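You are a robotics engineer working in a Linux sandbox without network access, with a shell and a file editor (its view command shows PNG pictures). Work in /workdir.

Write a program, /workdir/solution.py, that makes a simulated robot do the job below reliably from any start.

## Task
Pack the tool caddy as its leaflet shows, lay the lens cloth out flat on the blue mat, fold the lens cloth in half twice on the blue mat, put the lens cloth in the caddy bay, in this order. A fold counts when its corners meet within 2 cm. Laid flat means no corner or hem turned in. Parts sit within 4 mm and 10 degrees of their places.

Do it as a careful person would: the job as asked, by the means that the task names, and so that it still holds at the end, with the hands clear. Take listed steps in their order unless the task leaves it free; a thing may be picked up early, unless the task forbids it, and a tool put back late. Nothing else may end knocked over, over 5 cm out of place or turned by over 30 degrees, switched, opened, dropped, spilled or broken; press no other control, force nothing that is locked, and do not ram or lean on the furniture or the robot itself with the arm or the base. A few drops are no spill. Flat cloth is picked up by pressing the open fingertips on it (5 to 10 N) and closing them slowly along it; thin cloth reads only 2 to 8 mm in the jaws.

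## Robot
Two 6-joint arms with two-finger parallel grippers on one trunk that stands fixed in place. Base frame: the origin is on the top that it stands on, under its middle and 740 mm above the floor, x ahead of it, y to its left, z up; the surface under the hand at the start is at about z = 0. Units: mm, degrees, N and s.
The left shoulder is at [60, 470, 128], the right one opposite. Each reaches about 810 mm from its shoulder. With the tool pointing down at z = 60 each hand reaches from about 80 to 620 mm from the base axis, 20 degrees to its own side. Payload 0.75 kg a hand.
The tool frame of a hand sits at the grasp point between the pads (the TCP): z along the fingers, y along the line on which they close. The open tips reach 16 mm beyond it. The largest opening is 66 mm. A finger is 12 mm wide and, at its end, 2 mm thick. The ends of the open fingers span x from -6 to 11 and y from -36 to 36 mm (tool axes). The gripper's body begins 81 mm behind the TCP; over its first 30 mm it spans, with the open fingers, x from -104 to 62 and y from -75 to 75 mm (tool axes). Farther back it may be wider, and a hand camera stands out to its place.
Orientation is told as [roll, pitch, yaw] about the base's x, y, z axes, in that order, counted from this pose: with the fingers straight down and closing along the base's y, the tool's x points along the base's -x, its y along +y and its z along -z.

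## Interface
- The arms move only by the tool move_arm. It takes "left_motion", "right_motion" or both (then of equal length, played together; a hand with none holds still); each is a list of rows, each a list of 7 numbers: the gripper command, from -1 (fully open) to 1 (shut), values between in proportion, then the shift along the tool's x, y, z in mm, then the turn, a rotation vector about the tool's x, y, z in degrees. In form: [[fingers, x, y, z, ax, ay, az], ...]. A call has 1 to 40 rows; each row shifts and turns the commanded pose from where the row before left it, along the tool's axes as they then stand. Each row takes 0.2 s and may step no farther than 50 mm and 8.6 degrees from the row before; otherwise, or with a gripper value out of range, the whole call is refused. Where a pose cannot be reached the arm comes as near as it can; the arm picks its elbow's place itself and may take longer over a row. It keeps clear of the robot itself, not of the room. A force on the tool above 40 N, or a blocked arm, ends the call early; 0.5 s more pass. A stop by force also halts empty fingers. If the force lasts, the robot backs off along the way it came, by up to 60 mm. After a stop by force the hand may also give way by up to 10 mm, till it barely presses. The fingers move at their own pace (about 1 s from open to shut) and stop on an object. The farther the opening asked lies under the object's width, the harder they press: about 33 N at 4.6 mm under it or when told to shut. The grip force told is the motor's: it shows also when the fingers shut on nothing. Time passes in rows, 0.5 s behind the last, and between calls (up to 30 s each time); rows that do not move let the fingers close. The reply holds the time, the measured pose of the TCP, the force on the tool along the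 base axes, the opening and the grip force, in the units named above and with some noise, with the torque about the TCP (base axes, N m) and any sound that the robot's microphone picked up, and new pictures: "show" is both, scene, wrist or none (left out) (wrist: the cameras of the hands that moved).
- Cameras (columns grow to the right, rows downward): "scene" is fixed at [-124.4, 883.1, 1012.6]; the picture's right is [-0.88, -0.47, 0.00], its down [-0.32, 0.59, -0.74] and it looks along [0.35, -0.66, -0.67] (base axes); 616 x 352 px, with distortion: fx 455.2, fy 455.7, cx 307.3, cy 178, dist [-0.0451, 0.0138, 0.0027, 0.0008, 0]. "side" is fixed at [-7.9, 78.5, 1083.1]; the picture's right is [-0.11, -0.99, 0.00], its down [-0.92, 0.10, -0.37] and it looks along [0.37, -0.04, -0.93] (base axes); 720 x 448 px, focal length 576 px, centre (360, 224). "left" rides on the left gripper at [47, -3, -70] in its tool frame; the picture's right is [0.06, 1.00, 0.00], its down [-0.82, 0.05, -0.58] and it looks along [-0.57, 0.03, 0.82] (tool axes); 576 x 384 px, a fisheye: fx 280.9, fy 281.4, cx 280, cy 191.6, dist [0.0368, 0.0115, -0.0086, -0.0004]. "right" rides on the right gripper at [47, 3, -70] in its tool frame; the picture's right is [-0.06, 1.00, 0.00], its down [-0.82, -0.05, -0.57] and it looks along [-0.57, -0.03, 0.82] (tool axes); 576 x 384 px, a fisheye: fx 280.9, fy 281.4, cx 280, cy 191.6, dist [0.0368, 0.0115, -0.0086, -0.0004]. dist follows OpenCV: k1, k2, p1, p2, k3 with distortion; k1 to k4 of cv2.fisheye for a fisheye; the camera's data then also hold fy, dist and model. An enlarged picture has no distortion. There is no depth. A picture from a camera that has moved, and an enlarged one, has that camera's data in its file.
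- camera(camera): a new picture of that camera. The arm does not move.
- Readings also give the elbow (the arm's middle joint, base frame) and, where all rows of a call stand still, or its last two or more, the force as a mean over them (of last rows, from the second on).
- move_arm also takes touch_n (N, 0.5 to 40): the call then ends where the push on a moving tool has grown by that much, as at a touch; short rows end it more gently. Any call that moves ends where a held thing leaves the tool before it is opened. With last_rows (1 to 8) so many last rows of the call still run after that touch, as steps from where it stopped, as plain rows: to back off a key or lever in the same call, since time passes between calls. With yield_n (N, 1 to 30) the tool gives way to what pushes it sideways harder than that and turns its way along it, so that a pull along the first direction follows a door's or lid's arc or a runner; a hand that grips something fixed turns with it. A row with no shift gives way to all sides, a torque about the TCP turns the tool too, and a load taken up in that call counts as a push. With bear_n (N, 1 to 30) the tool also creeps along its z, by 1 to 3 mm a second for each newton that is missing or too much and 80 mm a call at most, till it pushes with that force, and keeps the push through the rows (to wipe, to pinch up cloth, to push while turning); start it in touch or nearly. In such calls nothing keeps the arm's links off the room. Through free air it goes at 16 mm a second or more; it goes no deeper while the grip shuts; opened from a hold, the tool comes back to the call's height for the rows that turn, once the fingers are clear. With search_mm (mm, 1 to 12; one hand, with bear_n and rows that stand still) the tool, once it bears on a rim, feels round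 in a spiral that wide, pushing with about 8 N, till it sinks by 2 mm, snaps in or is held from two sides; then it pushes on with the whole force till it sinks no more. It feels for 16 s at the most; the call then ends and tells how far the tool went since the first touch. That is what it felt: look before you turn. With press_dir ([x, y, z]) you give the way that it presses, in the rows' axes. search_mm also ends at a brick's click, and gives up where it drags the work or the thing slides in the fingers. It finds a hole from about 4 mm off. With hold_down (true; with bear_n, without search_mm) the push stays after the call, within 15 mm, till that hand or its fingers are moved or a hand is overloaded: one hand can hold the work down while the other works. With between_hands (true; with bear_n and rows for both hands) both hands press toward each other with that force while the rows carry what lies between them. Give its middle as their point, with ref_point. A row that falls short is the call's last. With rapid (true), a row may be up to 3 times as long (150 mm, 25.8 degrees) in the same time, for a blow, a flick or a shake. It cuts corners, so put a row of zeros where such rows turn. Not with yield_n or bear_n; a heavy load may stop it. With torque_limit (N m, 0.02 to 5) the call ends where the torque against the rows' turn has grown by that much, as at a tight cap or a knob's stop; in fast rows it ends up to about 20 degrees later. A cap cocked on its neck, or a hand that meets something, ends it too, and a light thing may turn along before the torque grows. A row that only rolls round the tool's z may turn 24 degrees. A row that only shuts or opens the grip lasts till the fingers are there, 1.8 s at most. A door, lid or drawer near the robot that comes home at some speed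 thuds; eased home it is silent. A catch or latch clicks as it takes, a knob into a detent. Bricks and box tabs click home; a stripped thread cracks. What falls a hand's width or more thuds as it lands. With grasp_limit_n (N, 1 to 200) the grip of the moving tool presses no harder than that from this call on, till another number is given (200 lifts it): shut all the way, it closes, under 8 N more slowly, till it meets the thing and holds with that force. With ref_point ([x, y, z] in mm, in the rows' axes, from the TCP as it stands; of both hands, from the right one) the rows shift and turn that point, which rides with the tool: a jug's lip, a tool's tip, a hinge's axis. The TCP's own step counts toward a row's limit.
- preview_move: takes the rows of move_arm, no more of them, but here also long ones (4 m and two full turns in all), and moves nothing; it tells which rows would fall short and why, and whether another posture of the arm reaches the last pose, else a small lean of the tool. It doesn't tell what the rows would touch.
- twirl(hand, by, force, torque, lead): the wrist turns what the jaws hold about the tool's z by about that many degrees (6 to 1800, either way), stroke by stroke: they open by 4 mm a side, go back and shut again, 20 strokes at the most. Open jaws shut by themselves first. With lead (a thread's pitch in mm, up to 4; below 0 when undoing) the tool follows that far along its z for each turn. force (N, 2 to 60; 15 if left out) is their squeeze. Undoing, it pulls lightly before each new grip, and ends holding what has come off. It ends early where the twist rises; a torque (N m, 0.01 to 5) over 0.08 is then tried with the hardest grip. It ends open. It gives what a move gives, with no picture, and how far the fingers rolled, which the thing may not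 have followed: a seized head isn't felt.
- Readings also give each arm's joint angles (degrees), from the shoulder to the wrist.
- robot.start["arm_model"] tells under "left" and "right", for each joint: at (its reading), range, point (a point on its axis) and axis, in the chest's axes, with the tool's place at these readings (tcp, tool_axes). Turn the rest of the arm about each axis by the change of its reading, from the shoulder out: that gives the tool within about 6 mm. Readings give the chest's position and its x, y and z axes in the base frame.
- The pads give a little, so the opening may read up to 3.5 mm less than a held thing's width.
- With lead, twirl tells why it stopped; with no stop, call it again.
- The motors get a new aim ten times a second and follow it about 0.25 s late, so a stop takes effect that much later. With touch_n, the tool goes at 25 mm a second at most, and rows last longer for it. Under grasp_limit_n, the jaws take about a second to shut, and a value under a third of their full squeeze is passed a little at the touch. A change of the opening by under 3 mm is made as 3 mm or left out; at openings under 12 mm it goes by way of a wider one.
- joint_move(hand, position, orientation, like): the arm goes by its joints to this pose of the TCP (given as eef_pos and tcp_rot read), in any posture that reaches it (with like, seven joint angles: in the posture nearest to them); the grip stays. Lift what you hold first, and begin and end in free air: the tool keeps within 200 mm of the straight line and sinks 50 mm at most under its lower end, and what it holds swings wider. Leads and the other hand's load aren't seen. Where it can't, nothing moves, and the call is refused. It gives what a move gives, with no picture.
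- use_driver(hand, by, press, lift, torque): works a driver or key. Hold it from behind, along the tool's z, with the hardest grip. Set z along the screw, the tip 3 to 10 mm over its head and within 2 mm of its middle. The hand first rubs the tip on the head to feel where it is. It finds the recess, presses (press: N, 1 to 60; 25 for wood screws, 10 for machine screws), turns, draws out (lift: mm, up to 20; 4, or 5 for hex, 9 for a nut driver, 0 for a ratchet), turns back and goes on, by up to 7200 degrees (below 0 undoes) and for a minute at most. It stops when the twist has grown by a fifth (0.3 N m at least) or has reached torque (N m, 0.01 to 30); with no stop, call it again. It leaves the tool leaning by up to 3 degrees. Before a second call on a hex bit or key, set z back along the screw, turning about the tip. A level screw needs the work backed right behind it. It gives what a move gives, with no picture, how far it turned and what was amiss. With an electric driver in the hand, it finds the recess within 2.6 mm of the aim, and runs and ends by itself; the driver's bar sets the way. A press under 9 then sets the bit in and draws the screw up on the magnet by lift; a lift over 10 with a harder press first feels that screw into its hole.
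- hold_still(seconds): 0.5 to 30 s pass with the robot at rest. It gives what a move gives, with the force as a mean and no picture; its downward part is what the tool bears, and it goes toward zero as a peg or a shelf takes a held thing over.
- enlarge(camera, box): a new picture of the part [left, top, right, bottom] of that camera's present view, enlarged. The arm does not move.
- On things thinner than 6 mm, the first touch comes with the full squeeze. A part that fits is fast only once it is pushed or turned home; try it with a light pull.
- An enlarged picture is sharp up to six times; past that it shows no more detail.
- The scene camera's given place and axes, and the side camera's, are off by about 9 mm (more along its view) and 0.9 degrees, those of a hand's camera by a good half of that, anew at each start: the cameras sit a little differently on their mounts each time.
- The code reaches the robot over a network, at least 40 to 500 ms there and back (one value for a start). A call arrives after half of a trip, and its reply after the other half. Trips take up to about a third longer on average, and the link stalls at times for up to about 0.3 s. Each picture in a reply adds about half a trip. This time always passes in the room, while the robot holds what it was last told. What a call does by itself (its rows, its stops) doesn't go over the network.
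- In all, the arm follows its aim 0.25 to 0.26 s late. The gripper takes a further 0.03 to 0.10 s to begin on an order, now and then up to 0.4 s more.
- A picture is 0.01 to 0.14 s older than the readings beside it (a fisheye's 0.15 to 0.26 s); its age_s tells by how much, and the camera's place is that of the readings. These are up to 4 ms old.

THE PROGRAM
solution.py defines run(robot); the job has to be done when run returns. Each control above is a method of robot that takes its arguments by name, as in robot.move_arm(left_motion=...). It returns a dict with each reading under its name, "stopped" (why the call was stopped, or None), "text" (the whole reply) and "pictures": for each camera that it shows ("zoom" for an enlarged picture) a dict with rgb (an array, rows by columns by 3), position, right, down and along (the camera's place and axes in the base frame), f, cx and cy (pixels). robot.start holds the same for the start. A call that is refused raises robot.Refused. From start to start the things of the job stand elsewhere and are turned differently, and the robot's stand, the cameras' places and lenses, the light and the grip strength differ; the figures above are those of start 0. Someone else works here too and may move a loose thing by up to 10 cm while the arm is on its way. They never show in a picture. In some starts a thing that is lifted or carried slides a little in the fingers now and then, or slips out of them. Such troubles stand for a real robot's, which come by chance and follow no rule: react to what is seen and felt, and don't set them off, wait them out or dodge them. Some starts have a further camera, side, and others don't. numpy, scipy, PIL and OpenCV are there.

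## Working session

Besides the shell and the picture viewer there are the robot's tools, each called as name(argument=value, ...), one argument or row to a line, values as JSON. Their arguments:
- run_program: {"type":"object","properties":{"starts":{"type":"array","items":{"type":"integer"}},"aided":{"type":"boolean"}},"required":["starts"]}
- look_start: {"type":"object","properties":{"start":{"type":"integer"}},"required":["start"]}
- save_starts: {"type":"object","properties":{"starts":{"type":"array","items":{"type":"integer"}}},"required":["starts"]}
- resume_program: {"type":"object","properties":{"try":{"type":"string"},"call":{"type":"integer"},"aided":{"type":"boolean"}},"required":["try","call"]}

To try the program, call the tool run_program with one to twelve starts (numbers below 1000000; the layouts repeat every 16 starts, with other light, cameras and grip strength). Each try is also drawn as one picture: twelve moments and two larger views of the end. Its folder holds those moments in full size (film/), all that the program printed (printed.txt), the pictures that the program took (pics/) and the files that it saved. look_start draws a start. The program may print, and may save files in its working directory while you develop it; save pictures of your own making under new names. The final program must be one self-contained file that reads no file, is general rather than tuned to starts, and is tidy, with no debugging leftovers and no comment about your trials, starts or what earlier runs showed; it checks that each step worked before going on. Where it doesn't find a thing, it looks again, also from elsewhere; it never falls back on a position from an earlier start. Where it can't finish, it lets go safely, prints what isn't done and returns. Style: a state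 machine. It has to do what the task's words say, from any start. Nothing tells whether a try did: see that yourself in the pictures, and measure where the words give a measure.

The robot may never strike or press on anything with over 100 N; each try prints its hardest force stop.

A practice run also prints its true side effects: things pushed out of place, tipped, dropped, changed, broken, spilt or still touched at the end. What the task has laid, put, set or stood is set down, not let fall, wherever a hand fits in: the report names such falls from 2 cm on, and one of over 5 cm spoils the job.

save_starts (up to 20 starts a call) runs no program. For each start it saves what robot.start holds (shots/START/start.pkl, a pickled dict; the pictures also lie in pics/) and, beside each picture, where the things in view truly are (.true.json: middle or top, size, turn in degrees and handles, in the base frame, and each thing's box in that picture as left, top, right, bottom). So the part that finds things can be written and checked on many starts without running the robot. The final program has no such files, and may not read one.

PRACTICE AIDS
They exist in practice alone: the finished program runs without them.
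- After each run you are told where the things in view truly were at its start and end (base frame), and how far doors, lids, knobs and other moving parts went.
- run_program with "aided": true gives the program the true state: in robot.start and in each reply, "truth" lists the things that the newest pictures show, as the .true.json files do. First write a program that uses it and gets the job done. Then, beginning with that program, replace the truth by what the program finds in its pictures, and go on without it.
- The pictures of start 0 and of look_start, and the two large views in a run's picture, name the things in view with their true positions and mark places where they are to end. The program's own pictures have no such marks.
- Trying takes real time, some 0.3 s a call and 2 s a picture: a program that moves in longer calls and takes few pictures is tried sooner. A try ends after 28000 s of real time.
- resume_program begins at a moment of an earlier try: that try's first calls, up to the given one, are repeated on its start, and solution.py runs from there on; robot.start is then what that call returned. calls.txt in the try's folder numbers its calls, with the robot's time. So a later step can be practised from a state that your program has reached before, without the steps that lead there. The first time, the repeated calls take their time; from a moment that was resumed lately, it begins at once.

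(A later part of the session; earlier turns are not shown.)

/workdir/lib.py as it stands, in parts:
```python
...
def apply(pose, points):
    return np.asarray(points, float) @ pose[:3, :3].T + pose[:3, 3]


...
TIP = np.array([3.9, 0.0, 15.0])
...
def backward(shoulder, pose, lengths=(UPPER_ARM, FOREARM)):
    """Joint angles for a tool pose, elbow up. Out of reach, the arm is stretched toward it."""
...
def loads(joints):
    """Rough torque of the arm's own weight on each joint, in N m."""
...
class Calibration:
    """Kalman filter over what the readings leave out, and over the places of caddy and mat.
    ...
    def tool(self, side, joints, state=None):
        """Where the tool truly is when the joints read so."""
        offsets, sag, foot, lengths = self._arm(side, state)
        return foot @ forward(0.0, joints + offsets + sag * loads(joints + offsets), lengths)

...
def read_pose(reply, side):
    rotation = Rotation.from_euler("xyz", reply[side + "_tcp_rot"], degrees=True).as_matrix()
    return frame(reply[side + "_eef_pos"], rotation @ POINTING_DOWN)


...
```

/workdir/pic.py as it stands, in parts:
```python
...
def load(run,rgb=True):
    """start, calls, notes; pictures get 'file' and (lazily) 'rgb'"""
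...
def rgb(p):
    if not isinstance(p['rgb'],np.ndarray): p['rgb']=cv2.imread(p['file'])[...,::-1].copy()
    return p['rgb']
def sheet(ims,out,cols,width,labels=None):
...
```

run_program(
  starts=[0,1,3,5,6,8],
  aided=true,
)

```text
start 0: the program ran to its end; ended at 231 s after 74 calls; force stops 2, the hardest at 40 N; side effects: none; picture: runs/013_start0/film.png
truly, at the start (base frame, mm): solder pump middle [511.0, -397.0, 11.0], turned 91.0 degrees; tip pack middle [489.0, -264.0, 17.0], turned 170.0 degrees; pocket multimeter middle [224.0, -276.0, 15.0], turned -86.0 degrees; meter battery middle [436.0, -285.0, 24.0], turned -5.0 degrees; meter battery middle [322.0, -268.0, 24.0], turned 44.0 degrees; flux bottle middle [621.0, -468.0, 39.0], turned 178.0 degrees; solder spool middle [91.0, -232.0, 15.0], turned -4.0 degrees; tip cleaner middle [152.0, -346.0, 14.0], turned 83.0 degrees; wire spool middle [394.0, -521.0, 17.0], turned -64.0 degrees; wire spool middle [547.0, -254.0, 17.0], turned -142.0 degrees; lens cloth middle [325.0, -440.0, 11.0], its own corners [[203.0, -391.0, 1.0], [212.0, -504.0, 1.0], [451.0, -471.0, 1.0], [439.0, -394.0, 1.0]], 42% lying open; blue mat top [370.0, 190.0, 2.0], turned -90.0 degrees; caddy bay top [482.0, -90.0, 7.0], turned -90.0 degrees; diode box middle [380.0, 395.0, 11.0], turned -86.0 degrees; brown mailer right inner wall middle [320.0, 478.0, 2.0], turned to 0.0 degrees (shut 90.0, open 0.0); brown mailer right back ear middle [402.0, 551.0, 2.0], turned to 0.0 degrees (shut 90.0, open 0.0)
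truly, at the end (base frame, mm): solder pump middle [511.0, -397.0, 11.0], turned 91.0 degrees; tip pack middle [489.0, -264.0, 17.0], turned 170.0 degrees; pocket multimeter middle [224.0, -276.0, 15.0], turned -86.0 degrees; meter battery middle [436.0, -285.0, 24.0], turned -5.0 degrees; meter battery middle [322.0, -268.0, 24.0], turned 44.0 degrees; flux bottle middle [621.0, -468.0, 39.0], turned 178.0 degrees; solder spool middle [91.0, -232.0, 15.0], turned -4.0 degrees; tip cleaner middle [152.0, -346.0, 14.0], turned 83.0 degrees; wire spool middle [394.0, -521.0, 17.0], turned -64.0 degrees; wire spool middle [547.0, -254.0, 17.0], turned -142.0 degrees; lens cloth middle [366.0, 114.0, 11.0], its own corners [[280.0, 235.0, 3.0], [288.0, 84.0, 3.0], [391.0, 74.0, 3.0], [412.0, 164.0, 3.0]], 50% lying open; blue mat top [370.0, 190.0, 2.0], turned -90.0 degrees; caddy bay top [482.0, -90.0, 7.0], turned -90.0 degrees; relay box middle [270.0, 395.0, 11.0], turned -90.0 degrees; diode box middle [380.0, 395.0, 11.0], turned -86.0 degrees; brown mailer right inner wall middle [320.0, 478.0, 2.0], turned to 0.0 degrees (shut 90.0, open 0.0)
truly, parts that move: brown mailer right inner wall turns from 90 (shut) to 0 (open) degrees: 0 at the start, 0 to 0 on the way, 0 at the end; brown mailer right back ear turns from 90 (shut) to 0 (open) degrees: 0 at the start, 0 to 0 on the way, 0 at the end
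snap  at 26
variant -391 24 0 190.0
  press 1 ('right', 1.6, [0.65, -0.61, 10.2], [1.0, -0.4, 1.2])
  holds [('right', 3.4)]
   [39] cloth [[251.0, 186.0, 3.0], [227.0, 64.0, 3.0], [472.0, 80.0, 3.0], [473.0, 84.0, 3.0]] 0.43 44.0
snap  at 39
  press 2 ('left', 3.2, [0.89, 0.08, 16.38], [1.2, -0.3, 0.6])
  call 44 move_arm stopped: stopped in row 1 (left hand): the held thing left the tool; the commanded pose is now the measured one
  press 1 ('left', 3.2, [-0.55, -0.02, 11.26], [0.5, -1.3, 0.7])
  holds [('left', 1.5)]
   [50] cloth [[256.0, 192.0, 9.0], [227.0, 64.0, 3.0], [472.0, 81.0, 3.0], [463.0, 105.0, 3.0]] 0.48 36.0
  press 1 ('right', 3.8, [1.69, 2.26, 14.06], [0.5, -0.1, 1.1])
  holds [('right', 1.5)]
  call 57 move_arm stopped: stopped in row 10 (right hand): the force on the tool passed its limit at 40 N (the readings are from after the stop); the commanded pose is now the measured one
   [58] cloth [[305.0, 242.0, 163.0], [267.0, 105.0, 160.0], [408.0, 82.0, 3.0], [404.0, 147.0, 3.0]] 0.33 191.0
  call 61 move_arm stopped: stopped in row 24 (right hand): the force on the tool passed its limit at 40 N (the readings are from after the stop) (hand on the other arm); the commanded pose is now the measured one
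   [63] cloth [[279.0, 236.0, 3.0], [288.0, 84.0, 3.0], [391.0, 74.0, 3.0], [412.0, 164.0, 3.0]] 0.49 52.0
  !! hand gap 3
   [69] cloth [[279.0, 236.0, 3.0], [288.0, 84.0, 3.0], [391.0, 74.0, 3.0], [412.0, 164.0, 3.0]] 0.49 52.0
snap  at 69
  press 1 ('left', 1.4, [-0.16, -1.48, 11.19], [1.6, -1.2, 0.9])
  call 74 move_arm stopped: stopped in row 4 (left hand): the held thing left the tool; the commanded pose is now the measured one
  holds [('left', 0.0)]

start 1: the program ran to its end; ended at 313 s after 107 calls; force stops 0; side effects: sc cloth is still touched; picture: runs/013_start1/film.png
truly, at the start (base frame, mm): solder pump middle [423.0, -408.0, 11.0], turned -97.0 degrees; tip pack middle [538.0, -457.0, 17.0], turned 162.0 degrees; pocket multimeter middle [241.0, -380.0, 15.0], turned -46.0 degrees; meter battery middle [639.0, -443.0, 24.0], turned -21.0 degrees; meter battery middle [577.0, -504.0, 24.0], turned -34.0 degrees; flux bottle middle [545.0, -391.0, 39.0], turned -72.0 degrees; solder spool middle [342.0, -369.0, 15.0], turned 3.0 degrees; tip cleaner middle [347.0, -437.0, 14.0], turned 28.0 degrees; wire spool middle [484.0, -615.0, 17.0], turned 62.0 degrees; wire spool middle [668.0, -599.0, 17.0], turned -53.0 degrees; lens cloth middle [302.0, -583.0, 9.0], its own corners [[179.0, -535.0, 1.0], [191.0, -646.0, 1.0], [429.0, -610.0, 1.0], [415.0, -529.0, 1.0]], 42% lying open; blue mat top [370.0, 90.0, 2.0], turned -90.0 degrees; caddy bay top [482.0, -190.0, 7.0], turned -90.0 degrees; brown mailer right back ear middle [401.0, 452.0, 2.0], turned to 0.0 degrees (shut 90.0, open 0.0); brown mailer right outer wall middle [320.0, 443.0, 2.0], turned to -0.0 degrees (shut 90.0, open 0.0); brown mailer right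 lid wing middle [485.0, 462.0, 2.0], turned to 0.0 degrees (shut 90.0, open 0.0)
truly, at the end (base frame, mm): solder pump middle [423.0, -408.0, 11.0], turned -97.0 degrees; tip pack middle [538.0, -457.0, 17.0], turned 162.0 degrees; pocket multimeter middle [241.0, -380.0, 15.0], turned -46.0 degrees; meter battery middle [639.0, -443.0, 24.0], turned -21.0 degrees; meter battery middle [577.0, -504.0, 24.0], turned -34.0 degrees; flux bottle middle [545.0, -391.0, 39.0], turned -72.0 degrees; solder spool middle [342.0, -369.0, 15.0], turned 3.0 degrees; tip cleaner middle [347.0, -437.0, 14.0], turned 28.0 degrees; wire spool middle [484.0, -615.0, 17.0], turned 62.0 degrees; wire spool middle [668.0, -599.0, 17.0], turned -53.0 degrees; lens cloth middle [306.0, 54.0, 10.0], its own corners [[424.0, 51.0, 18.0], [292.0, -80.0, 26.0], [404.0, 46.0, 5.0], [253.0, 202.0, 23.0]], 43% lying open; blue mat top [370.0, 90.0, 2.0], turned -90.0 degrees; caddy bay top [482.0, -190.0, 7.0], turned -90.0 degrees; relay box middle [270.0, 295.0, 11.0], turned -90.0 degrees; diode box middle [380.0, 295.0, 11.0], turned -86.0 degrees; tool caddy middle [392.0, -190.0, 14.0], turned -90.0 degrees
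truly, parts that move: brown mailer right back ear turns from 90 (shut) to 0 (open) degrees: 0 at the start, 0 to 0 on the way, 0 at the end; brown mailer right outer wall turns from 90 (shut) to 0 (open) degrees: -0 at the start, -0 to -0 on the way, -0 at the end; brown mailer right lid wing turns from 90 (shut) to 0 (open) degrees: 0 at the start, 0 to 0 on the way, 0 at the end; brown mailer right wall top turns from 90 (shut) to 0 (open) degrees: 0 at the start, 0 to 0 on the way, 0 at the end; brown mailer right inner wall turns from 90 (shut) to 0 (open) degrees: 0 at the start, 0 to 0 on the way, 0 at the end
snap  at 27
variant -535 24 1 90.0
  press 1 ('right', 1.5, [-0.58, -1.01, 9.61], [0.4, -0.5, 1.8])
  holds [('right', 3.9)]
   [40] cloth [[245.0, 96.0, 3.0], [242.0, 5.0, 3.0], [486.0, 37.0, 3.0], [482.0, 50.0, 3.0]] 0.39 34.0
snap  at 40
  press 2 ('left', 6.2, [-0.32, -0.2, 14.76], [1.1, -1.6, 0.7])
  holds [('left', 1.8)]
   [48] cloth [[252.0, 150.0, 6.0], [242.0, 5.0, 3.0], [486.0, 37.0, 3.0], [444.0, 58.0, 3.0]] 0.59 30.0
  press 3 ('right', 10.7, [-0.17, -2.23, 17.49], [0.9, 2.2, -0.8])
  holds [('right', 1.2)]
  call 57 move_arm stopped: stopped in row 7 (left hand): the held thing left the tool; the commanded pose is now the measured one
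   [58] cloth [[286.0, -26.0, 27.0], [268.0, -46.0, 113.0], [411.0, 16.0, 3.0], [390.0, 65.0, 3.0]] 0.27 175.0
   [63] cloth [[392.0, 26.0, 10.0], [338.0, -56.0, 3.0], [416.0, -9.0, 3.0], [410.0, 24.0, 8.0]] 0.3 45.0
   [67] cloth [[392.0, 26.0, 10.0], [338.0, -56.0, 3.0], [416.0, -9.0, 3.0], [410.0, 24.0, 8.0]] 0.3 45.0
snap  at 67
  press 1 ('left', 3.8, [3.1, -3.6, 13.04], [0.8, 0.6, 0.6])
  holds [('left', 1.5)]
   [74] cloth [[415.0, 41.0, 13.0], [338.0, -56.0, 3.0], [416.0, -10.0, 3.0], [409.0, 60.0, 32.0]] 0.33 51.0
  press 3 ('right', 10.7, [-0.15, 0.54, 17.9], [1.2, 2.0, -0.9])
  holds [('right', 1.2)]
  !! hand gap 12
   [84] cloth [[502.0, 49.0, 84.0], [461.0, -61.0, 183.0], [496.0, 22.0, 96.0], [489.0, 186.0, 254.0]] 0.24 266.0
   [87] cloth [[435.0, 29.0, 9.0], [281.0, -83.0, 24.0], [413.0, 14.0, 5.0], [259.0, 190.0, 17.0]] 0.44 37.0
   [91] cloth [[435.0, 29.0, 9.0], [281.0, -83.0, 24.0], [413.0, 14.0, 5.0], [258.0, 190.0, 16.0]] 0.44 37.0
snap  at 91
  press 1 ('left', 1.5, [-0.6, 1.73, 10.48], [0.7, -0.8, 1.1])
  holds [('left', 2.1)]
   [98] cloth [[424.0, 51.0, 18.0], [292.0, -80.0, 26.0], [404.0, 46.0, 5.0], [252.0, 202.0, 22.0]] 0.43 32.0
  !! unreachable right [401.84  28.29   2.8 ]
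  press 5 ('right', 23.8, [-0.92, -1.74, 0.97], [-8.7, -18.0, 29.5])
  holds [('right', 0.0)]

start 3: the program ran to its end; ended at 249 s after 74 calls; force stops 0; side effects: sc cloth is still touched; picture: runs/013_start3/film.png
truly, at the start (base frame, mm): solder pump middle [458.0, -351.0, 11.0], turned -91.0 degrees; tip pack middle [428.0, -565.0, 17.0], turned 172.0 degrees; pocket multimeter middle [121.0, -300.0, 15.0], turned -65.0 degrees; meter battery middle [501.0, -455.0, 24.0], turned 43.0 degrees; meter battery middle [531.0, -319.0, 24.0], turned -20.0 degrees; flux bottle middle [398.0, -382.0, 39.0], turned 126.0 degrees; solder spool middle [323.0, -344.0, 15.0], turned 113.0 degrees; tip cleaner middle [507.0, -389.0, 14.0], turned 89.0 degrees; wire spool middle [353.0, -282.0, 17.0], turned -88.0 degrees; wire spool middle [652.0, -392.0, 17.0], turned 71.0 degrees; lens cloth middle [330.0, -523.0, 12.0], its own corners [[204.0, -484.0, 1.0], [224.0, -597.0, 1.0], [458.0, -540.0, 1.0], [439.0, -465.0, 1.0]], 42% lying open; blue mat top [370.0, 140.0, 2.0], turned -90.0 degrees; caddy bay top [482.0, -140.0, 7.0], turned -90.0 degrees; brown mailer right back ear middle [401.0, 502.0, 2.0], turned to 0.0 degrees (shut 90.0, open 0.0); brown mailer right wall top middle [320.0, 460.0, 2.0], turned to 0.0 degrees (shut 90.0, open 0.0); brown mailer right outer wall middle [320.0, 493.0, 2.0], turned to -0.0 degrees (shut 90.0, open 0.0)
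truly, at the end (base frame, mm): solder pump middle [458.0, -351.0, 11.0], turned -91.0 degrees; tip pack middle [428.0, -562.0, 17.0], turned 166.0 degrees; pocket multimeter middle [121.0, -300.0, 15.0], turned -65.0 degrees; meter battery middle [501.0, -455.0, 24.0], turned 43.0 degrees; meter battery middle [531.0, -319.0, 24.0], turned -20.0 degrees; flux bottle middle [398.0, -382.0, 39.0], turned 126.0 degrees; solder spool middle [323.0, -344.0, 15.0], turned 113.0 degrees; tip cleaner middle [507.0, -389.0, 14.0], turned 89.0 degrees; wire spool middle [353.0, -282.0, 17.0], turned -88.0 degrees; wire spool middle [652.0, -392.0, 17.0], turned 71.0 degrees; lens cloth middle [329.0, 80.0, 13.0], its own corners [[237.0, 182.0, 2.0], [280.0, 26.0, 4.0], [416.0, -23.0, 1.0], [449.0, 139.0, 10.0]], 60% lying open; blue mat top [370.0, 140.0, 2.0], turned -90.0 degrees; caddy bay top [482.0, -140.0, 7.0], turned -90.0 degrees; relay box middle [270.0, 345.0, 11.0], turned -90.0 degrees; tool caddy middle [392.0, -140.0, 14.0], turned -90.0 degrees; diode box middle [380.0, 345.0, 11.0], turned -86.0 degrees
truly, parts that move: brown mailer right back ear turns from 90 (shut) to 0 (open) degrees: 0 at the start, 0 to 0 on the way, 0 at the end; brown mailer right wall top turns from 90 (shut) to 0 (open) degrees: 0 at the start, 0 to 0 on the way, 0 at the end; brown mailer right outer wall turns from 90 (shut) to 0 (open) degrees: -0 at the start, -0 to -0 on the way, -0 at the end; brown mailer right inner wall turns from 90 (shut) to 0 (open) degrees: 0 at the start, 0 to 0 on the way, 0 at the end
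snap  at 26
variant -484 30 1 140.0
  press 1 ('right', 1.7, [-1.23, -1.06, 9.72], [1.9, -0.9, 1.0])
  holds [('right', 3.0)]
   [39] cloth [[234.0, 135.0, 3.0], [248.0, 52.0, 3.0], [476.0, 88.0, 3.0], [477.0, 99.0, 3.0]] 0.38 30.0
snap  at 39
  press 1 ('left', 1.8, [-0.37, 0.02, 15.21], [0.9, -1.3, 1.2])
  holds [('left', 1.6)]
   [46] cloth [[244.0, 188.0, 11.0], [248.0, 53.0, 3.0], [476.0, 88.0, 3.0], [445.0, 121.0, 3.0]] 0.44 45.0
  press 1 ('right', 3.8, [0.56, -0.15, 10.21], [0.4, 0.5, 1.1])
  holds [('right', 1.6)]
  !! hand gap 9
   [54] cloth [[473.0, 221.0, 238.0], [432.0, 21.0, 198.0], [509.0, 28.0, 38.0], [485.0, 149.0, 44.0]] 0.14 257.0
   [57] cloth [[228.0, 186.0, 3.0], [282.0, 21.0, 3.0], [443.0, -3.0, 3.0], [461.0, 128.0, 7.0]] 0.61 39.0
   [61] cloth [[228.0, 186.0, 3.0], [282.0, 21.0, 3.0], [443.0, -3.0, 3.0], [461.0, 128.0, 7.0]] 0.61 39.0
snap  at 61
  press 1 ('left', 1.4, [-0.44, 0.18, 12.04], [0.9, -0.4, 1.3])
  holds [('left', 1.6)]
   [68] cloth [[237.0, 182.0, 2.0], [280.0, 25.0, 4.0], [443.0, 0.0, 5.0], [449.0, 140.0, 9.0]] 0.59 41.0
  press 2 ('right', 7.5, [-0.64, -3.3, 12.94], [1.1, -0.2, 1.3])
  holds [('right', 0.0)]

start 5: the program ran to its end; ended at 194 s after 52 calls; force stops 0; side effects: sc cloth is still touched; picture: runs/013_start5/film.png
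truly, at the start (base frame, mm): solder pump middle [439.0, -313.0, 11.0], turned -93.0 degrees; tip pack middle [446.0, -495.0, 17.0], turned -10.0 degrees; pocket multimeter middle [310.0, -254.0, 15.0], turned -165.0 degrees; meter battery middle [184.0, -344.0, 24.0], turned -108.0 degrees; meter battery middle [538.0, -531.0, 24.0], turned 104.0 degrees; flux bottle middle [673.0, -387.0, 39.0], turned -160.0 degrees; solder spool middle [126.0, -315.0, 15.0], turned 118.0 degrees; tip cleaner middle [507.0, -291.0, 14.0], turned -162.0 degrees; wire spool middle [527.0, -421.0, 17.0], turned -87.0 degrees; wire spool middle [576.0, -388.0, 17.0], turned 83.0 degrees; lens cloth middle [298.0, -471.0, 12.0], its own corners [[179.0, -413.0, 1.0], [181.0, -527.0, 1.0], [422.0, -507.0, 1.0], [414.0, -428.0, 1.0]], 42% lying open; blue mat top [370.0, 190.0, 2.0], turned -90.0 degrees; caddy bay top [482.0, -90.0, 7.0], turned -90.0 degrees; diode box middle [380.0, 395.0, 11.0], turned -86.0 degrees; brown mailer right inner wall middle [320.0, 478.0, 2.0], turned to 0.0 degrees (shut 90.0, open 0.0); brown mailer right back ear middle [402.0, 551.0, 2.0], turned to 0.0 degrees (shut 90.0, open 0.0)
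truly, at the end (base frame, mm): solder pump middle [439.0, -313.0, 11.0], turned -93.0 degrees; tip pack middle [446.0, -495.0, 17.0], turned -10.0 degrees; pocket multimeter middle [310.0, -254.0, 15.0], turned -165.0 degrees; meter battery middle [184.0, -344.0, 24.0], turned -108.0 degrees; meter battery middle [538.0, -531.0, 24.0], turned 104.0 degrees; flux bottle middle [673.0, -387.0, 39.0], turned -160.0 degrees; solder spool middle [126.0, -315.0, 15.0], turned 118.0 degrees; tip cleaner middle [507.0, -291.0, 14.0], turned -162.0 degrees; wire spool middle [527.0, -421.0, 17.0], turned -87.0 degrees; wire spool middle [576.0, -388.0, 17.0], turned 83.0 degrees; lens cloth middle [349.0, 95.0, 9.0], its own corners [[247.0, 199.0, 7.0], [252.0, 61.0, 3.0], [479.0, 73.0, 3.0], [453.0, 108.0, 5.0]], 54% lying open; blue mat top [370.0, 190.0, 2.0], turned -90.0 degrees; caddy bay top [482.0, -90.0, 7.0], turned -90.0 degrees; tool caddy middle [392.0, -90.0, 14.0], turned -90.0 degrees; relay box middle [270.0, 395.0, 11.0], turned -90.0 degrees; diode box middle [380.0, 395.0, 11.0], turned -86.0 degrees
truly, parts that move: brown mailer right inner wall turns from 90 (shut) to 0 (open) degrees: 0 at the start, 0 to 0 on the way, 0 at the end; brown mailer right back ear turns from 90 (shut) to 0 (open) degrees: 0 at the start, 0 to 0 on the way, 0 at the end
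snap  at 26
variant -413 20 0 190.0
  press 2 ('right', 3.3, [0.34, 0.12, 14.89], [1.0, -0.3, 0.9])
  holds [('right', 3.1)]
   [40] cloth [[244.0, 153.0, 3.0], [251.0, 61.0, 3.0], [478.0, 65.0, 3.0], [478.0, 81.0, 3.0]] 0.39 44.0
snap  at 40
  press 1 ('left', 1.7, [-1.1, 0.91, 11.66], [0.7, -1.5, 1.2])
  holds [('left', 1.2)]
   [47] cloth [[247.0, 199.0, 7.0], [251.0, 61.0, 3.0], [479.0, 73.0, 3.0], [453.0, 108.0, 5.0]] 0.53 32.0
  press 1 ('right', 3.9, [1.29, 1.55, 11.14], [0.5, 1.3, 1.3])
  holds [('right', 0.0)]

start 6: the program ran to its end; ended at 162 s after 51 calls; force stops 0; side effects: sc cloth is still touched; picture: runs/013_start6/film.png
truly, at the start (base frame, mm): solder pump middle [428.0, -392.0, 11.0], turned 4.0 degrees; tip pack middle [570.0, -544.0, 17.0], turned -81.0 degrees; pocket multimeter middle [75.0, -260.0, 15.0], turned -152.0 degrees; meter battery middle [547.0, -495.0, 24.0], turned -94.0 degrees; meter battery middle [462.0, -331.0, 24.0], turned 77.0 degrees; flux bottle middle [492.0, -504.0, 39.0], turned -119.0 degrees; solder spool middle [250.0, -359.0, 15.0], turned 111.0 degrees; tip cleaner middle [645.0, -440.0, 14.0], turned 8.0 degrees; wire spool middle [361.0, -333.0, 17.0], turned -117.0 degrees; wire spool middle [706.0, -495.0, 17.0], turned 53.0 degrees; lens cloth middle [325.0, -540.0, 11.0], its own corners [[203.0, -491.0, 1.0], [212.0, -603.0, 1.0], [452.0, -571.0, 1.0], [439.0, -493.0, 1.0]], 42% lying open; blue mat top [370.0, 90.0, 2.0], turned -90.0 degrees; caddy bay top [482.0, -190.0, 7.0], turned -90.0 degrees; tool caddy middle [392.0, -190.0, 14.0], turned -90.0 degrees; relay box middle [270.0, 295.0, 11.0], turned -90.0 degrees; diode box middle [380.0, 295.0, 11.0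], turned -86.0 degrees
truly, at the end (base frame, mm): solder pump middle [428.0, -392.0, 11.0], turned 4.0 degrees; tip pack middle [570.0, -544.0, 17.0], turned -81.0 degrees; pocket multimeter middle [75.0, -260.0, 15.0], turned -152.0 degrees; meter battery middle [547.0, -495.0, 24.0], turned -94.0 degrees; meter battery middle [462.0, -331.0, 24.0], turned 77.0 degrees; flux bottle middle [492.0, -504.0, 39.0], turned -119.0 degrees; solder spool middle [250.0, -359.0, 15.0], turned 111.0 degrees; tip cleaner middle [645.0, -440.0, 14.0], turned 8.0 degrees; wire spool middle [361.0, -333.0, 17.0], turned -117.0 degrees; wire spool middle [706.0, -495.0, 17.0], turned 53.0 degrees; lens cloth middle [340.0, 47.0, 15.0], its own corners [[240.0, 107.0, 3.0], [290.0, -16.0, 4.0], [468.0, 32.0, 3.0], [444.0, 46.0, 5.0]], 32% lying open; blue mat top [370.0, 90.0, 2.0], turned -90.0 degrees; caddy bay top [482.0, -190.0, 7.0], turned -90.0 degrees; relay box middle [270.0, 295.0, 11.0], turned -90.0 degrees; tool caddy middle [392.0, -190.0, 14.0], turned -90.0 degrees; diode box middle [380.0, 295.0, 11.0], turned -86.0 degrees
truly, parts that move: brown mailer right outer wall turns from 90 (shut) to 0 (open) degrees: -0 at the start, -0 to -0 on the way, -0 at the end; brown mailer right wall top turns from 90 (shut) to 0 (open) degrees: 0 at the start, 0 to 0 on the way, 0 at the end; brown mailer right inner wall turns from 90 (shut) to 0 (open) degrees: 0 at the start, 0 to 0 on the way, 0 at the end
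snap  at 26
variant -491 30 0 90.0
  press 1 ('right', 1.7, [-0.5, 1.21, 9.67], [2.3, -0.2, 1.8])
  holds [('right', 3.0)]
   [39] cloth [[238.0, 69.0, 3.0], [280.0, -14.0, 5.0], [476.0, 28.0, 3.0], [471.0, 41.0, 3.0]] 0.28 50.0
snap  at 39
  press 1 ('left', 2.4, [0.03, 0.33, 13.32], [0.9, -0.8, 1.2])
  holds [('left', 1.7)]
   [46] cloth [[240.0, 107.0, 3.0], [282.0, -15.0, 5.0], [468.0, 32.0, 3.0], [444.0, 46.0, 5.0]] 0.32 42.0
  press 1 ('right', 3.2, [0.9, 1.01, 9.97], [0.8, 1.3, 1.2])
  holds [('right', 0.0)]

start 8: the program ran to its end; ended at 248 s after 79 calls; force stops 0; side effects: sc cloth is still touched; picture: runs/013_start8/film.png
truly, at the start (base frame, mm): solder pump middle [470.0, -368.0, 11.0], turned 78.0 degrees; tip pack middle [584.0, -387.0, 17.0], turned -149.0 degrees; pocket multimeter middle [124.0, -284.0, 15.0], turned 83.0 degrees; meter battery middle [559.0, -307.0, 24.0], turned -111.0 degrees; meter battery middle [500.0, -496.0, 24.0], turned 76.0 degrees; flux bottle middle [313.0, -312.0, 39.0], turned 57.0 degrees; solder spool middle [238.0, -386.0, 15.0], turned 105.0 degrees; tip cleaner middle [533.0, -448.0, 14.0], turned 95.0 degrees; wire spool middle [319.0, -378.0, 17.0], turned -98.0 degrees; wire spool middle [373.0, -300.0, 17.0], turned -118.0 degrees; lens cloth middle [325.0, -490.0, 11.0], its own corners [[203.0, -441.0, 1.0], [212.0, -554.0, 1.0], [451.0, -521.0, 1.0], [439.0, -444.0, 1.0]], 42% lying open; blue mat top [370.0, 140.0, 2.0], turned -90.0 degrees; caddy bay top [482.0, -140.0, 7.0], turned -90.0 degrees; brown mailer right back ear middle [402.0, 501.0, 2.0], turned to 0.0 degrees (shut 90.0, open 0.0); brown mailer right wall top middle [320.0, 460.0, 2.0], turned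 to 0.0 degrees (shut 90.0, open 0.0); brown mailer right outer wall middle [320.0, 492.0, 2.0], turned to -0.0 degrees (shut 90.0, open 0.0)
truly, at the end (base frame, mm): solder pump middle [470.0, -368.0, 11.0], turned 78.0 degrees; tip pack middle [584.0, -387.0, 17.0], turned -149.0 degrees; pocket multimeter middle [124.0, -284.0, 15.0], turned 83.0 degrees; meter battery middle [559.0, -307.0, 24.0], turned -111.0 degrees; meter battery middle [500.0, -496.0, 24.0], turned 76.0 degrees; flux bottle middle [313.0, -312.0, 39.0], turned 57.0 degrees; solder spool middle [238.0, -386.0, 15.0], turned 105.0 degrees; tip cleaner middle [533.0, -448.0, 14.0], turned 95.0 degrees; wire spool middle [319.0, -378.0, 17.0], turned -98.0 degrees; wire spool middle [373.0, -300.0, 17.0], turned -118.0 degrees; lens cloth middle [394.0, 191.0, 21.0], its own corners [[298.0, 242.0, 8.0], [389.0, 247.0, 9.0], [446.0, 98.0, 3.0], [455.0, 176.0, 29.0]], 24% lying open; blue mat top [370.0, 140.0, 2.0], turned -90.0 degrees; caddy bay top [482.0, -140.0, 7.0], turned -90.0 degrees; diode box middle [380.0, 345.0, 11.0], turned -86.0 degrees; relay box middle [270.0, 345.0, 11.0], turned -90.0 degrees; brown mailer right inner wall middle [320.0, 428.0, 2.0], turned to 0.0 degrees (shut 90.0, open 0.0)
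truly, parts that move: brown mailer right back ear turns from 90 (shut) to 0 (open) degrees: 0 at the start, 0 to 0 on the way, 0 at the end; brown mailer right wall top turns from 90 (shut) to 0 (open) degrees: 0 at the start, 0 to 0 on the way, 0 at the end; brown mailer right outer wall turns from 90 (shut) to 0 (open) degrees: -0 at the start, -0 to -0 on the way, -0 at the end; brown mailer right inner wall turns from 90 (shut) to 0 (open) degrees: 0 at the start, 0 to 0 on the way, 0 at the end
snap  at 26
variant -441 24 1 140.0
  press 1 ('right', 1.6, [-1.29, 0.87, 8.14], [1.7, 0.7, 0.2])
  holds [('right', 3.0)]
   [39] cloth [[231.0, 114.0, 3.0], [259.0, 65.0, 3.0], [474.0, 86.0, 3.0], [474.0, 98.0, 3.0]] 0.31 54.0
snap  at 39
  press 1 ('left', 2.0, [-1.17, 2.65, 11.09], [-0.0, -0.2, 2.0])
  holds [('left', 1.8)]
   [46] cloth [[242.0, 195.0, 9.0], [259.0, 65.0, 3.0], [473.0, 85.0, 4.0], [449.0, 110.0, 3.0]] 0.5 39.0
  press 1 ('right', 4.0, [1.73, 2.39, 14.58], [0.1, -0.1, 1.8])
  holds [('right', 1.8)]
  !! hand gap 8
  !! hand gap 7
  call 53 move_arm stopped: stopped in row 5 (right hand): the held thing left the tool; the commanded pose is now the measured one
   [54] cloth [[293.0, 248.0, 138.0], [229.0, 77.0, 10.0], [442.0, 76.0, 3.0], [418.0, 121.0, 3.0]] 0.5 146.0
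   [59] cloth [[253.0, 244.0, 11.0], [394.0, 246.0, 11.0], [432.0, 72.0, 3.0], [446.0, 138.0, 20.0]] 0.3 43.0
   [63] cloth [[253.0, 244.0, 11.0], [394.0, 246.0, 11.0], [432.0, 72.0, 3.0], [446.0, 138.0, 19.0]] 0.3 43.0
snap  at 63
  press 1 ('left', 1.9, [-0.12, -0.01, 10.57], [1.9, -1.2, 4.3])
  holds [('left', 3.5)]
   [70] cloth [[297.0, 242.0, 8.0], [389.0, 247.0, 9.0], [446.0, 98.0, 3.0], [455.0, 176.0, 30.0]] 0.24 59.0
  !! unreachable right [321.45 242.79   2.8 ]
  press 5 ('right', 26.1, [1.89, 4.51, -1.23], [-3.4, -9.1, 42.3])
  holds [('right', 0.0)]
```

```bash
cd /workdir; python3 pic.py 013_start0 4 1600 49-63; cp tmp/a.png tmp/b.png; python3 pic.py 013_start3 4 1600 46-61
```

```text
7 pictures
9 pictures
```

View /workdir/tmp/b.png

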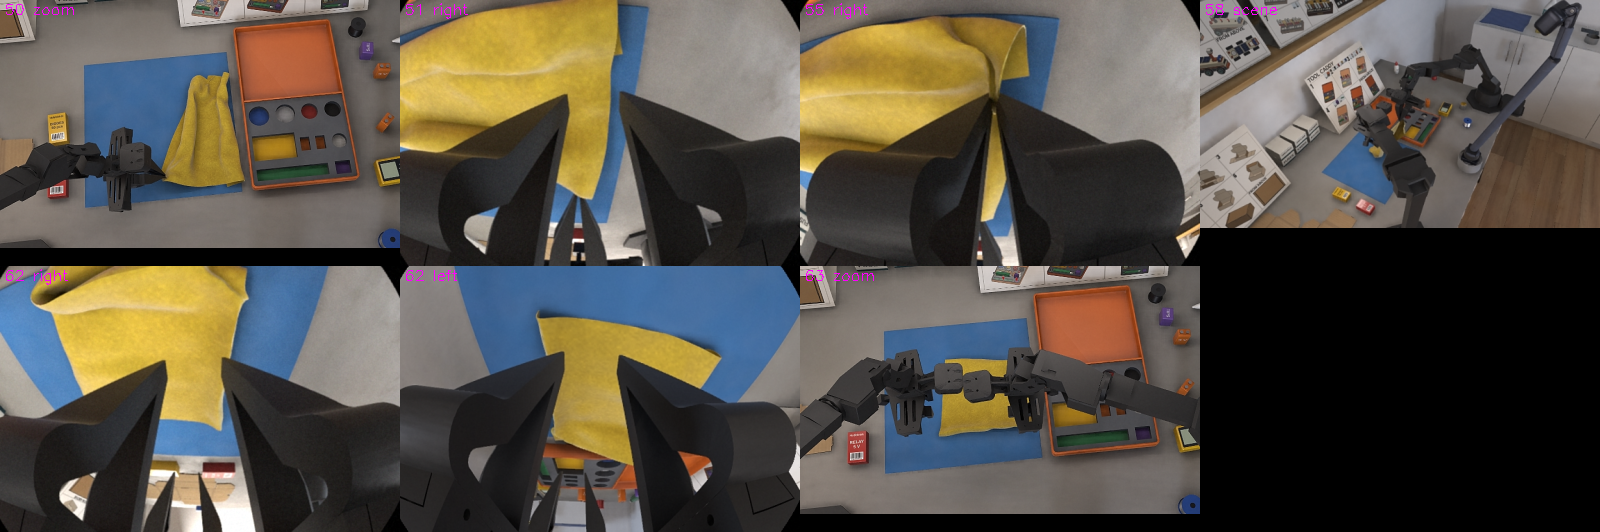

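View /workdir/tmp/a.png

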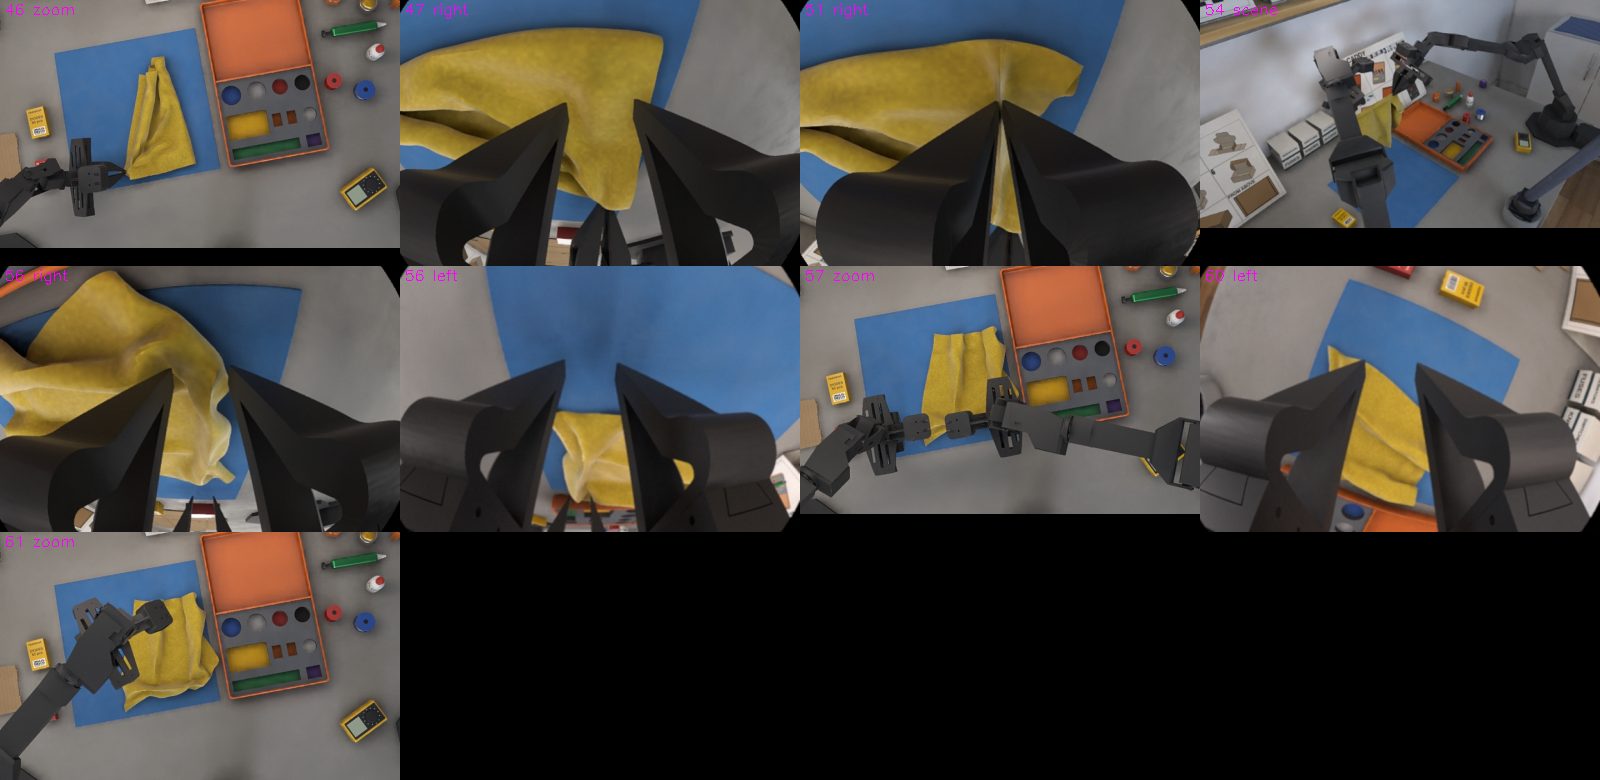

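```bash
cd /workdir; cat > calls.py <<'E'
import sys,pic,pickle
from lib import *
np.set_printoptions(suppress=True,precision=1,linewidth=200)
st,calls,notes=pic.load(sys.argv[1]); a,b=map(int,sys.argv[2].split('-'))
sn=[n for n in notes if n[1]=='snap']
cal=Calibration.__new__(Calibration); cal.__dict__.update(pickle.loads(sn[0][2])['cal'])
for n in range(a,min(b,len(calls))+1):
    name,kw,r=calls[n-1]
    if 'left_eef_pos' not in r: continue
    out=f"{n} {name} t={r['time_s']}"
    for s in ('left','right'):
        if s+'_motion' in kw or kw.get('hand')==s:
            T=cal.tool(s,backward(cal.shoulder[s],read_pose(r,s)))
            out+=f" | {s[0]}{len(kw.get(s+'_motion',()))} tip{apply(T,TIP)} z{T[:3,2].round(2).tolist()} F{np.array(r[s+'_force'])} o{r[s+'_grip_width']}"
    print(out,(r['stopped'] or '')[:60])
E
python3 calls.py 013_start0 53-62; python3 calls.py 013_start8 50-58;  python3 calls.py 013_start1 53-58; python3 calls.py 013_start3 51-55
```

```text
53 move_arm t=180.2 | r4 tip[246.6  75.5   4.8] z[-0.01, 0.18, -0.98] F[ 1.3  2.6 14.9] o23.9 
54 move_arm t=182.8 | r4 tip[242.4  77.4   4.8] z[-0.01, 0.19, -0.98] F[-1.8 -3.6  5. ] o1.5 
55 move_arm t=184.5 | r5 tip[244.7  73.   15. ] z[-0.01, 0.17, -0.99] F[-1.7 -4.9 -1.5] o1.5 
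56 move_arm t=187.1 | l8 tip[254.9 251.8  56.5] z[-0.01, -0.47, -0.88] F[ -0.9 -33.2  -0.1] o1.5 | r8 tip[235.6  91.3  59.3] z[-0.01, 0.24, -0.97] F[ 3.1 32.2 -1.4] o1.9 
57 move_arm t=189.8 | l19 tip[310.2 236.  173.6] z[-0.04, -0.25, -0.97] F[ 4.9 -7.3  2. ] o1.5 | r19 tip[299.5  82.8 185.5] z[0.06, 0.38, -0.92] F[-1.2  1.1 -1.3] o1.5 stopped in row 10 (right hand): the force on the tool passed
59 joint_move t=191.2 | r0 tip[296.9  82.9 185.9] z[0.06, 0.37, -0.93] F[-3.3 -3.2 -3.6] o1.5 
60 joint_move t=192.2 | l0 tip[308.3 235.1 173.4] z[-0.04, -0.26, -0.97] F[-0.9 -2.1 -0.1] o1.5 
61 move_arm t=197.9 | l30 tip[322.1 239.8  66.5] z[0.01, -0.26, -0.97] F[-3.5  1.9  1.5] o1.5 | r30 tip[307.7  83.8  70.7] z[0.05, 0.26, -0.96] F[-2.4 -9.  -3.9] o1.9 stopped in row 24 (right hand): the force on the tool passed
62 move_arm t=200.2 | l1 tip[323.5 239.6  67.6] z[0.01, -0.26, -0.97] F[-0.6  2.6 -1.5] o26.2 | r1 tip[309.5  82.3  71.7] z[0.05, 0.25, -0.97] F[-1.6 -6.1  0.3] o25.8 
50 move_arm t=181.2 | r4 tip[279.1  76.    5.3] z[-0.01, 0.15, -0.99] F[ 1.5  2.9 12.7] o1.8 
51 move_arm t=182.9 | r5 tip[277.7  72.8  11.1] z[-0.02, 0.13, -0.99] F[ 1.1  1.9 -1.6] o1.8 
52 move_arm t=185.2 | l7 tip[261.  224.6  49.9] z[0.0, -0.44, -0.9] F[ 1.  -8.3  0. ] o1.8 | r7 tip[270.9  78.8  46.3] z[-0.02, 0.15, -0.99] F[-2.9  2.6 -1.4] o1.8 
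53 move_arm t=187.6 | l18 tip[298.7 230.4 144.9] z[0.0, -0.19, -0.98] F[0.6 0.  1.3] o1.6 | r18 tip[298.7  16.7 144. ] z[0.05, 0.16, -0.99] F[-0.1 -0.9  0.5] o0.0 stopped in row 5 (right hand): the held thing left the tool;
55 joint_move t=188.9 | r0 tip[298.3  15.8 143.9] z[0.05, 0.15, -0.99] F[-1.4 -2.  -0.8] o0.0 
56 joint_move t=189.9 | l0 tip[298.6 230.5 144.7] z[0.0, -0.19, -0.98] F[ 0.1  0.4 -0.8] o1.6 
57 move_arm t=196.8 | l31 tip[261.8 230.6  11.8] z[0.01, -0.18, -0.98] F[ 1.  -0.8  0.8] o1.8 | r31 tip[261.1  13.8   9.6] z[0.05, 0.16, -0.99] F[-0.6  0.4 -1.5] o0.0 
58 move_arm t=198.2 | l1 tip[261.5 230.7  11.7] z[0.01, -0.18, -0.98] F[ 1.5 -1.7  0.3] o25.8 | r1 tip[260.7  14.4   9.6] z[0.05, 0.17, -0.98] F[ 1.2  4.4 -0.3] o25.9 
53 move_arm t=174.1 | r4 tip[259.3  21.8   2.7] z[-0.01, 0.15, -0.99] F[-0.2 -2.7 17.1] o24.3 
54 move_arm t=176.3 | r4 tip[260.4  23.7   3. ] z[-0.01, 0.16, -0.99] F[ 2.1  3.4 14. ] o1.5 
55 move_arm t=178.1 | r5 tip[258.   16.8  17.6] z[-0.02, 0.14, -0.99] F[-1.4 -2.6  0.1] o1.2 
56 move_arm t=180.5 | l6 tip[258.7 178.1  51.2] z[0.0, -0.44, -0.9] F[ 0.1 -8.8 -0.3] o1.8 | r6 tip[255.7  23.9  53.7] z[-0.02, 0.16, -0.99] F[0.2 7.1 0. ] o1.2 
57 move_arm t=183.4 | l18 tip[323.2 186.3 174.8] z[-0.0, -0.17, -0.99] F[-1.7  2.1 -1.5] o0.0 | r18 tip[324.7 -31.9 170.4] z[0.06, 0.2, -0.98] F[0.3 2.3 0.3] o1.2 stopped in row 7 (left hand): the held thing left the tool; 
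51 move_arm t=188.1 | r5 tip[269.6  67.8  15.8] z[-0.02, 0.14, -0.99] F[3.3 6.2 0.1] o1.6 
52 move_arm t=190.3 | l6 tip[259.7 223.9  53. ] z[0.0, -0.45, -0.89] F[  0.6 -16.9  -0.8] o1.6 | r6 tip[261.4  78.4  51.2] z[-0.02, 0.18, -0.98] F[ 2.8 23.   0.8] o1.6 
53 move_arm t=194.8 | l18 tip[475.6 204.9 247.7] z[-0.02, -0.22, -0.98] F[ -0.6 -19.3   2.1] o0.8 | r18 tip[468.4  39.6 247.7] z[0.17, 0.7, -0.69] F[-5.1 12.6 -6. ] o1.6 
55 move_arm t=200.7 | l23 tip[265.2 209.9  21.9] z[0.02, -0.24, -0.97] F[ -1.2 -30.6   2.7] o1.1 | r23 tip[255.5  40.6  26. ] z[0.06, 0.24, -0.97] F[ 1.7 27.2 -1.6] o1.6 
```

```bash
cd /workdir; cat > tmp/v.py <<'E'
import sys; sys.path.insert(0,'/workdir')
import pic,cv2,numpy as np
ims=[];lab=[]
def crop(im,pad=25):
    hsv=cv2.cvtColor(im,cv2.COLOR_RGB2HSV); m=((hsv[...,0]>19)&(hsv[...,0]<33)&(hsv[...,1]>120)).astype(np.uint8)
    n,l,s,c=cv2.connectedComponentsWithStats(m); k=1+s[1:,4].argmax(); x,y,w,h=s[k,:4]; S=max(w,h)+2*pad; cx,cy=x+w//2,y+h//2
    im=cv2.copyMakeBorder(im,400,400,400,400,0); return im[cy+400-S//2:cy+400+S//2,cx+400-S//2:cx+400+S//2]
for s in (0,1,3,5,6,8):
    st,calls,notes=pic.load(f'013_start{s}'); n=[x[0] for x in notes if x[1]=='snap'][1]
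    ims.append(crop(pic.rgb(calls[n-1][2]['pictures']['zoom']))); lab.append(s)
import glob
for f in ['runs/007_start0/pics/*','runs/008_start0/pics/*']: print([x.split('/')[-1] for x in sorted(glob.glob(f))][-22:])
pic.sheet(ims,'tmp/a.png',3,1350,lab)
E
python3 tmp/v.py; cat dev/cl1.py | head -30
```

```text
['046_right.json', '046_right.png', '048_right.json', '048_right.png', '050_right.json', '050_right.png', '052_right.json', '052_right.png', '054_right.json', '054_right.png', '056_zoom.json', '056_zoom.png', '057_right.json', '057_right.png', '058_zoom.json', '058_zoom.png', '059_right.json', '059_right.png', '061_zoom.json', '061_zoom.png', '062_zoom.json', '062_zoom.png']
['047_right.json', '047_right.png']
def trial(robot):
    w=begin(robot); R=w.right
    c=truth(robot.start,'lens cloth')[0]; mid=np.array(c['centre']); C=np.array(c['own_corners'])
    for v in [(330,0,-25,0),(230,90,-20,0),(230,-90,-20,0),(200,0,0,0),(220,160,0,0)]:
        P=gaze(mid,*v)
        if R.reaches(P): w.view(R,P)
    snap(w)
    hem=(C[0]+C[3])/2; inward=unit((C[1]+C[2])/2-hem)
    spot=hem+12*inward; spot[2]=0
    yaw=heading(inward)+90
    R.set_opening(44)
    w.travel(R,hand_pose(spot+(0,0,70),yaw),look=True); w.look(R)
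    w.move(R,hand_pose(spot+(0,0,22),yaw),pace=10,look=True)
    r=robot.move_arm(right_motion=[[R.grip,0,0,0,0,0,0]]*8,bear_n=6); w.take(r); print(R.pose[:3,3],R.force,r['text'].split('\n')[-3:])
    r=robot.move_arm(right_motion=[[g,0,0,0,0,0,0] for g in np.linspace(R.grip,1,12)]+[[1,0,0,0,0,0,0]]*2,bear_n=6,show='wrist'); w.take(r); R.grip=1.0
    print(R.pose[:3,3],R.force,R.opening,R.squeeze)
    r=robot.move_arm(right_motion=[[1,0,0,-8,0,0,0]]*5,show='wrist'); w.take(r); R.reset_aim(); print(R.pose[:3,3],R.opening)
    shot(w,[400,100,720,300])
    w.move(R,hand_pose(spot+(0,0,150),yaw),pace=12,look=True); shot(w,[400,100,720,300]); print(R.opening)
    w.move(R,hand_pose(spot+(0,0,300),yaw),pace=12,look=True); shot(w,[400,100,720,300]); print(R.opening); shot(w,[230,40,500,220],'scene')
    snap(w)
```

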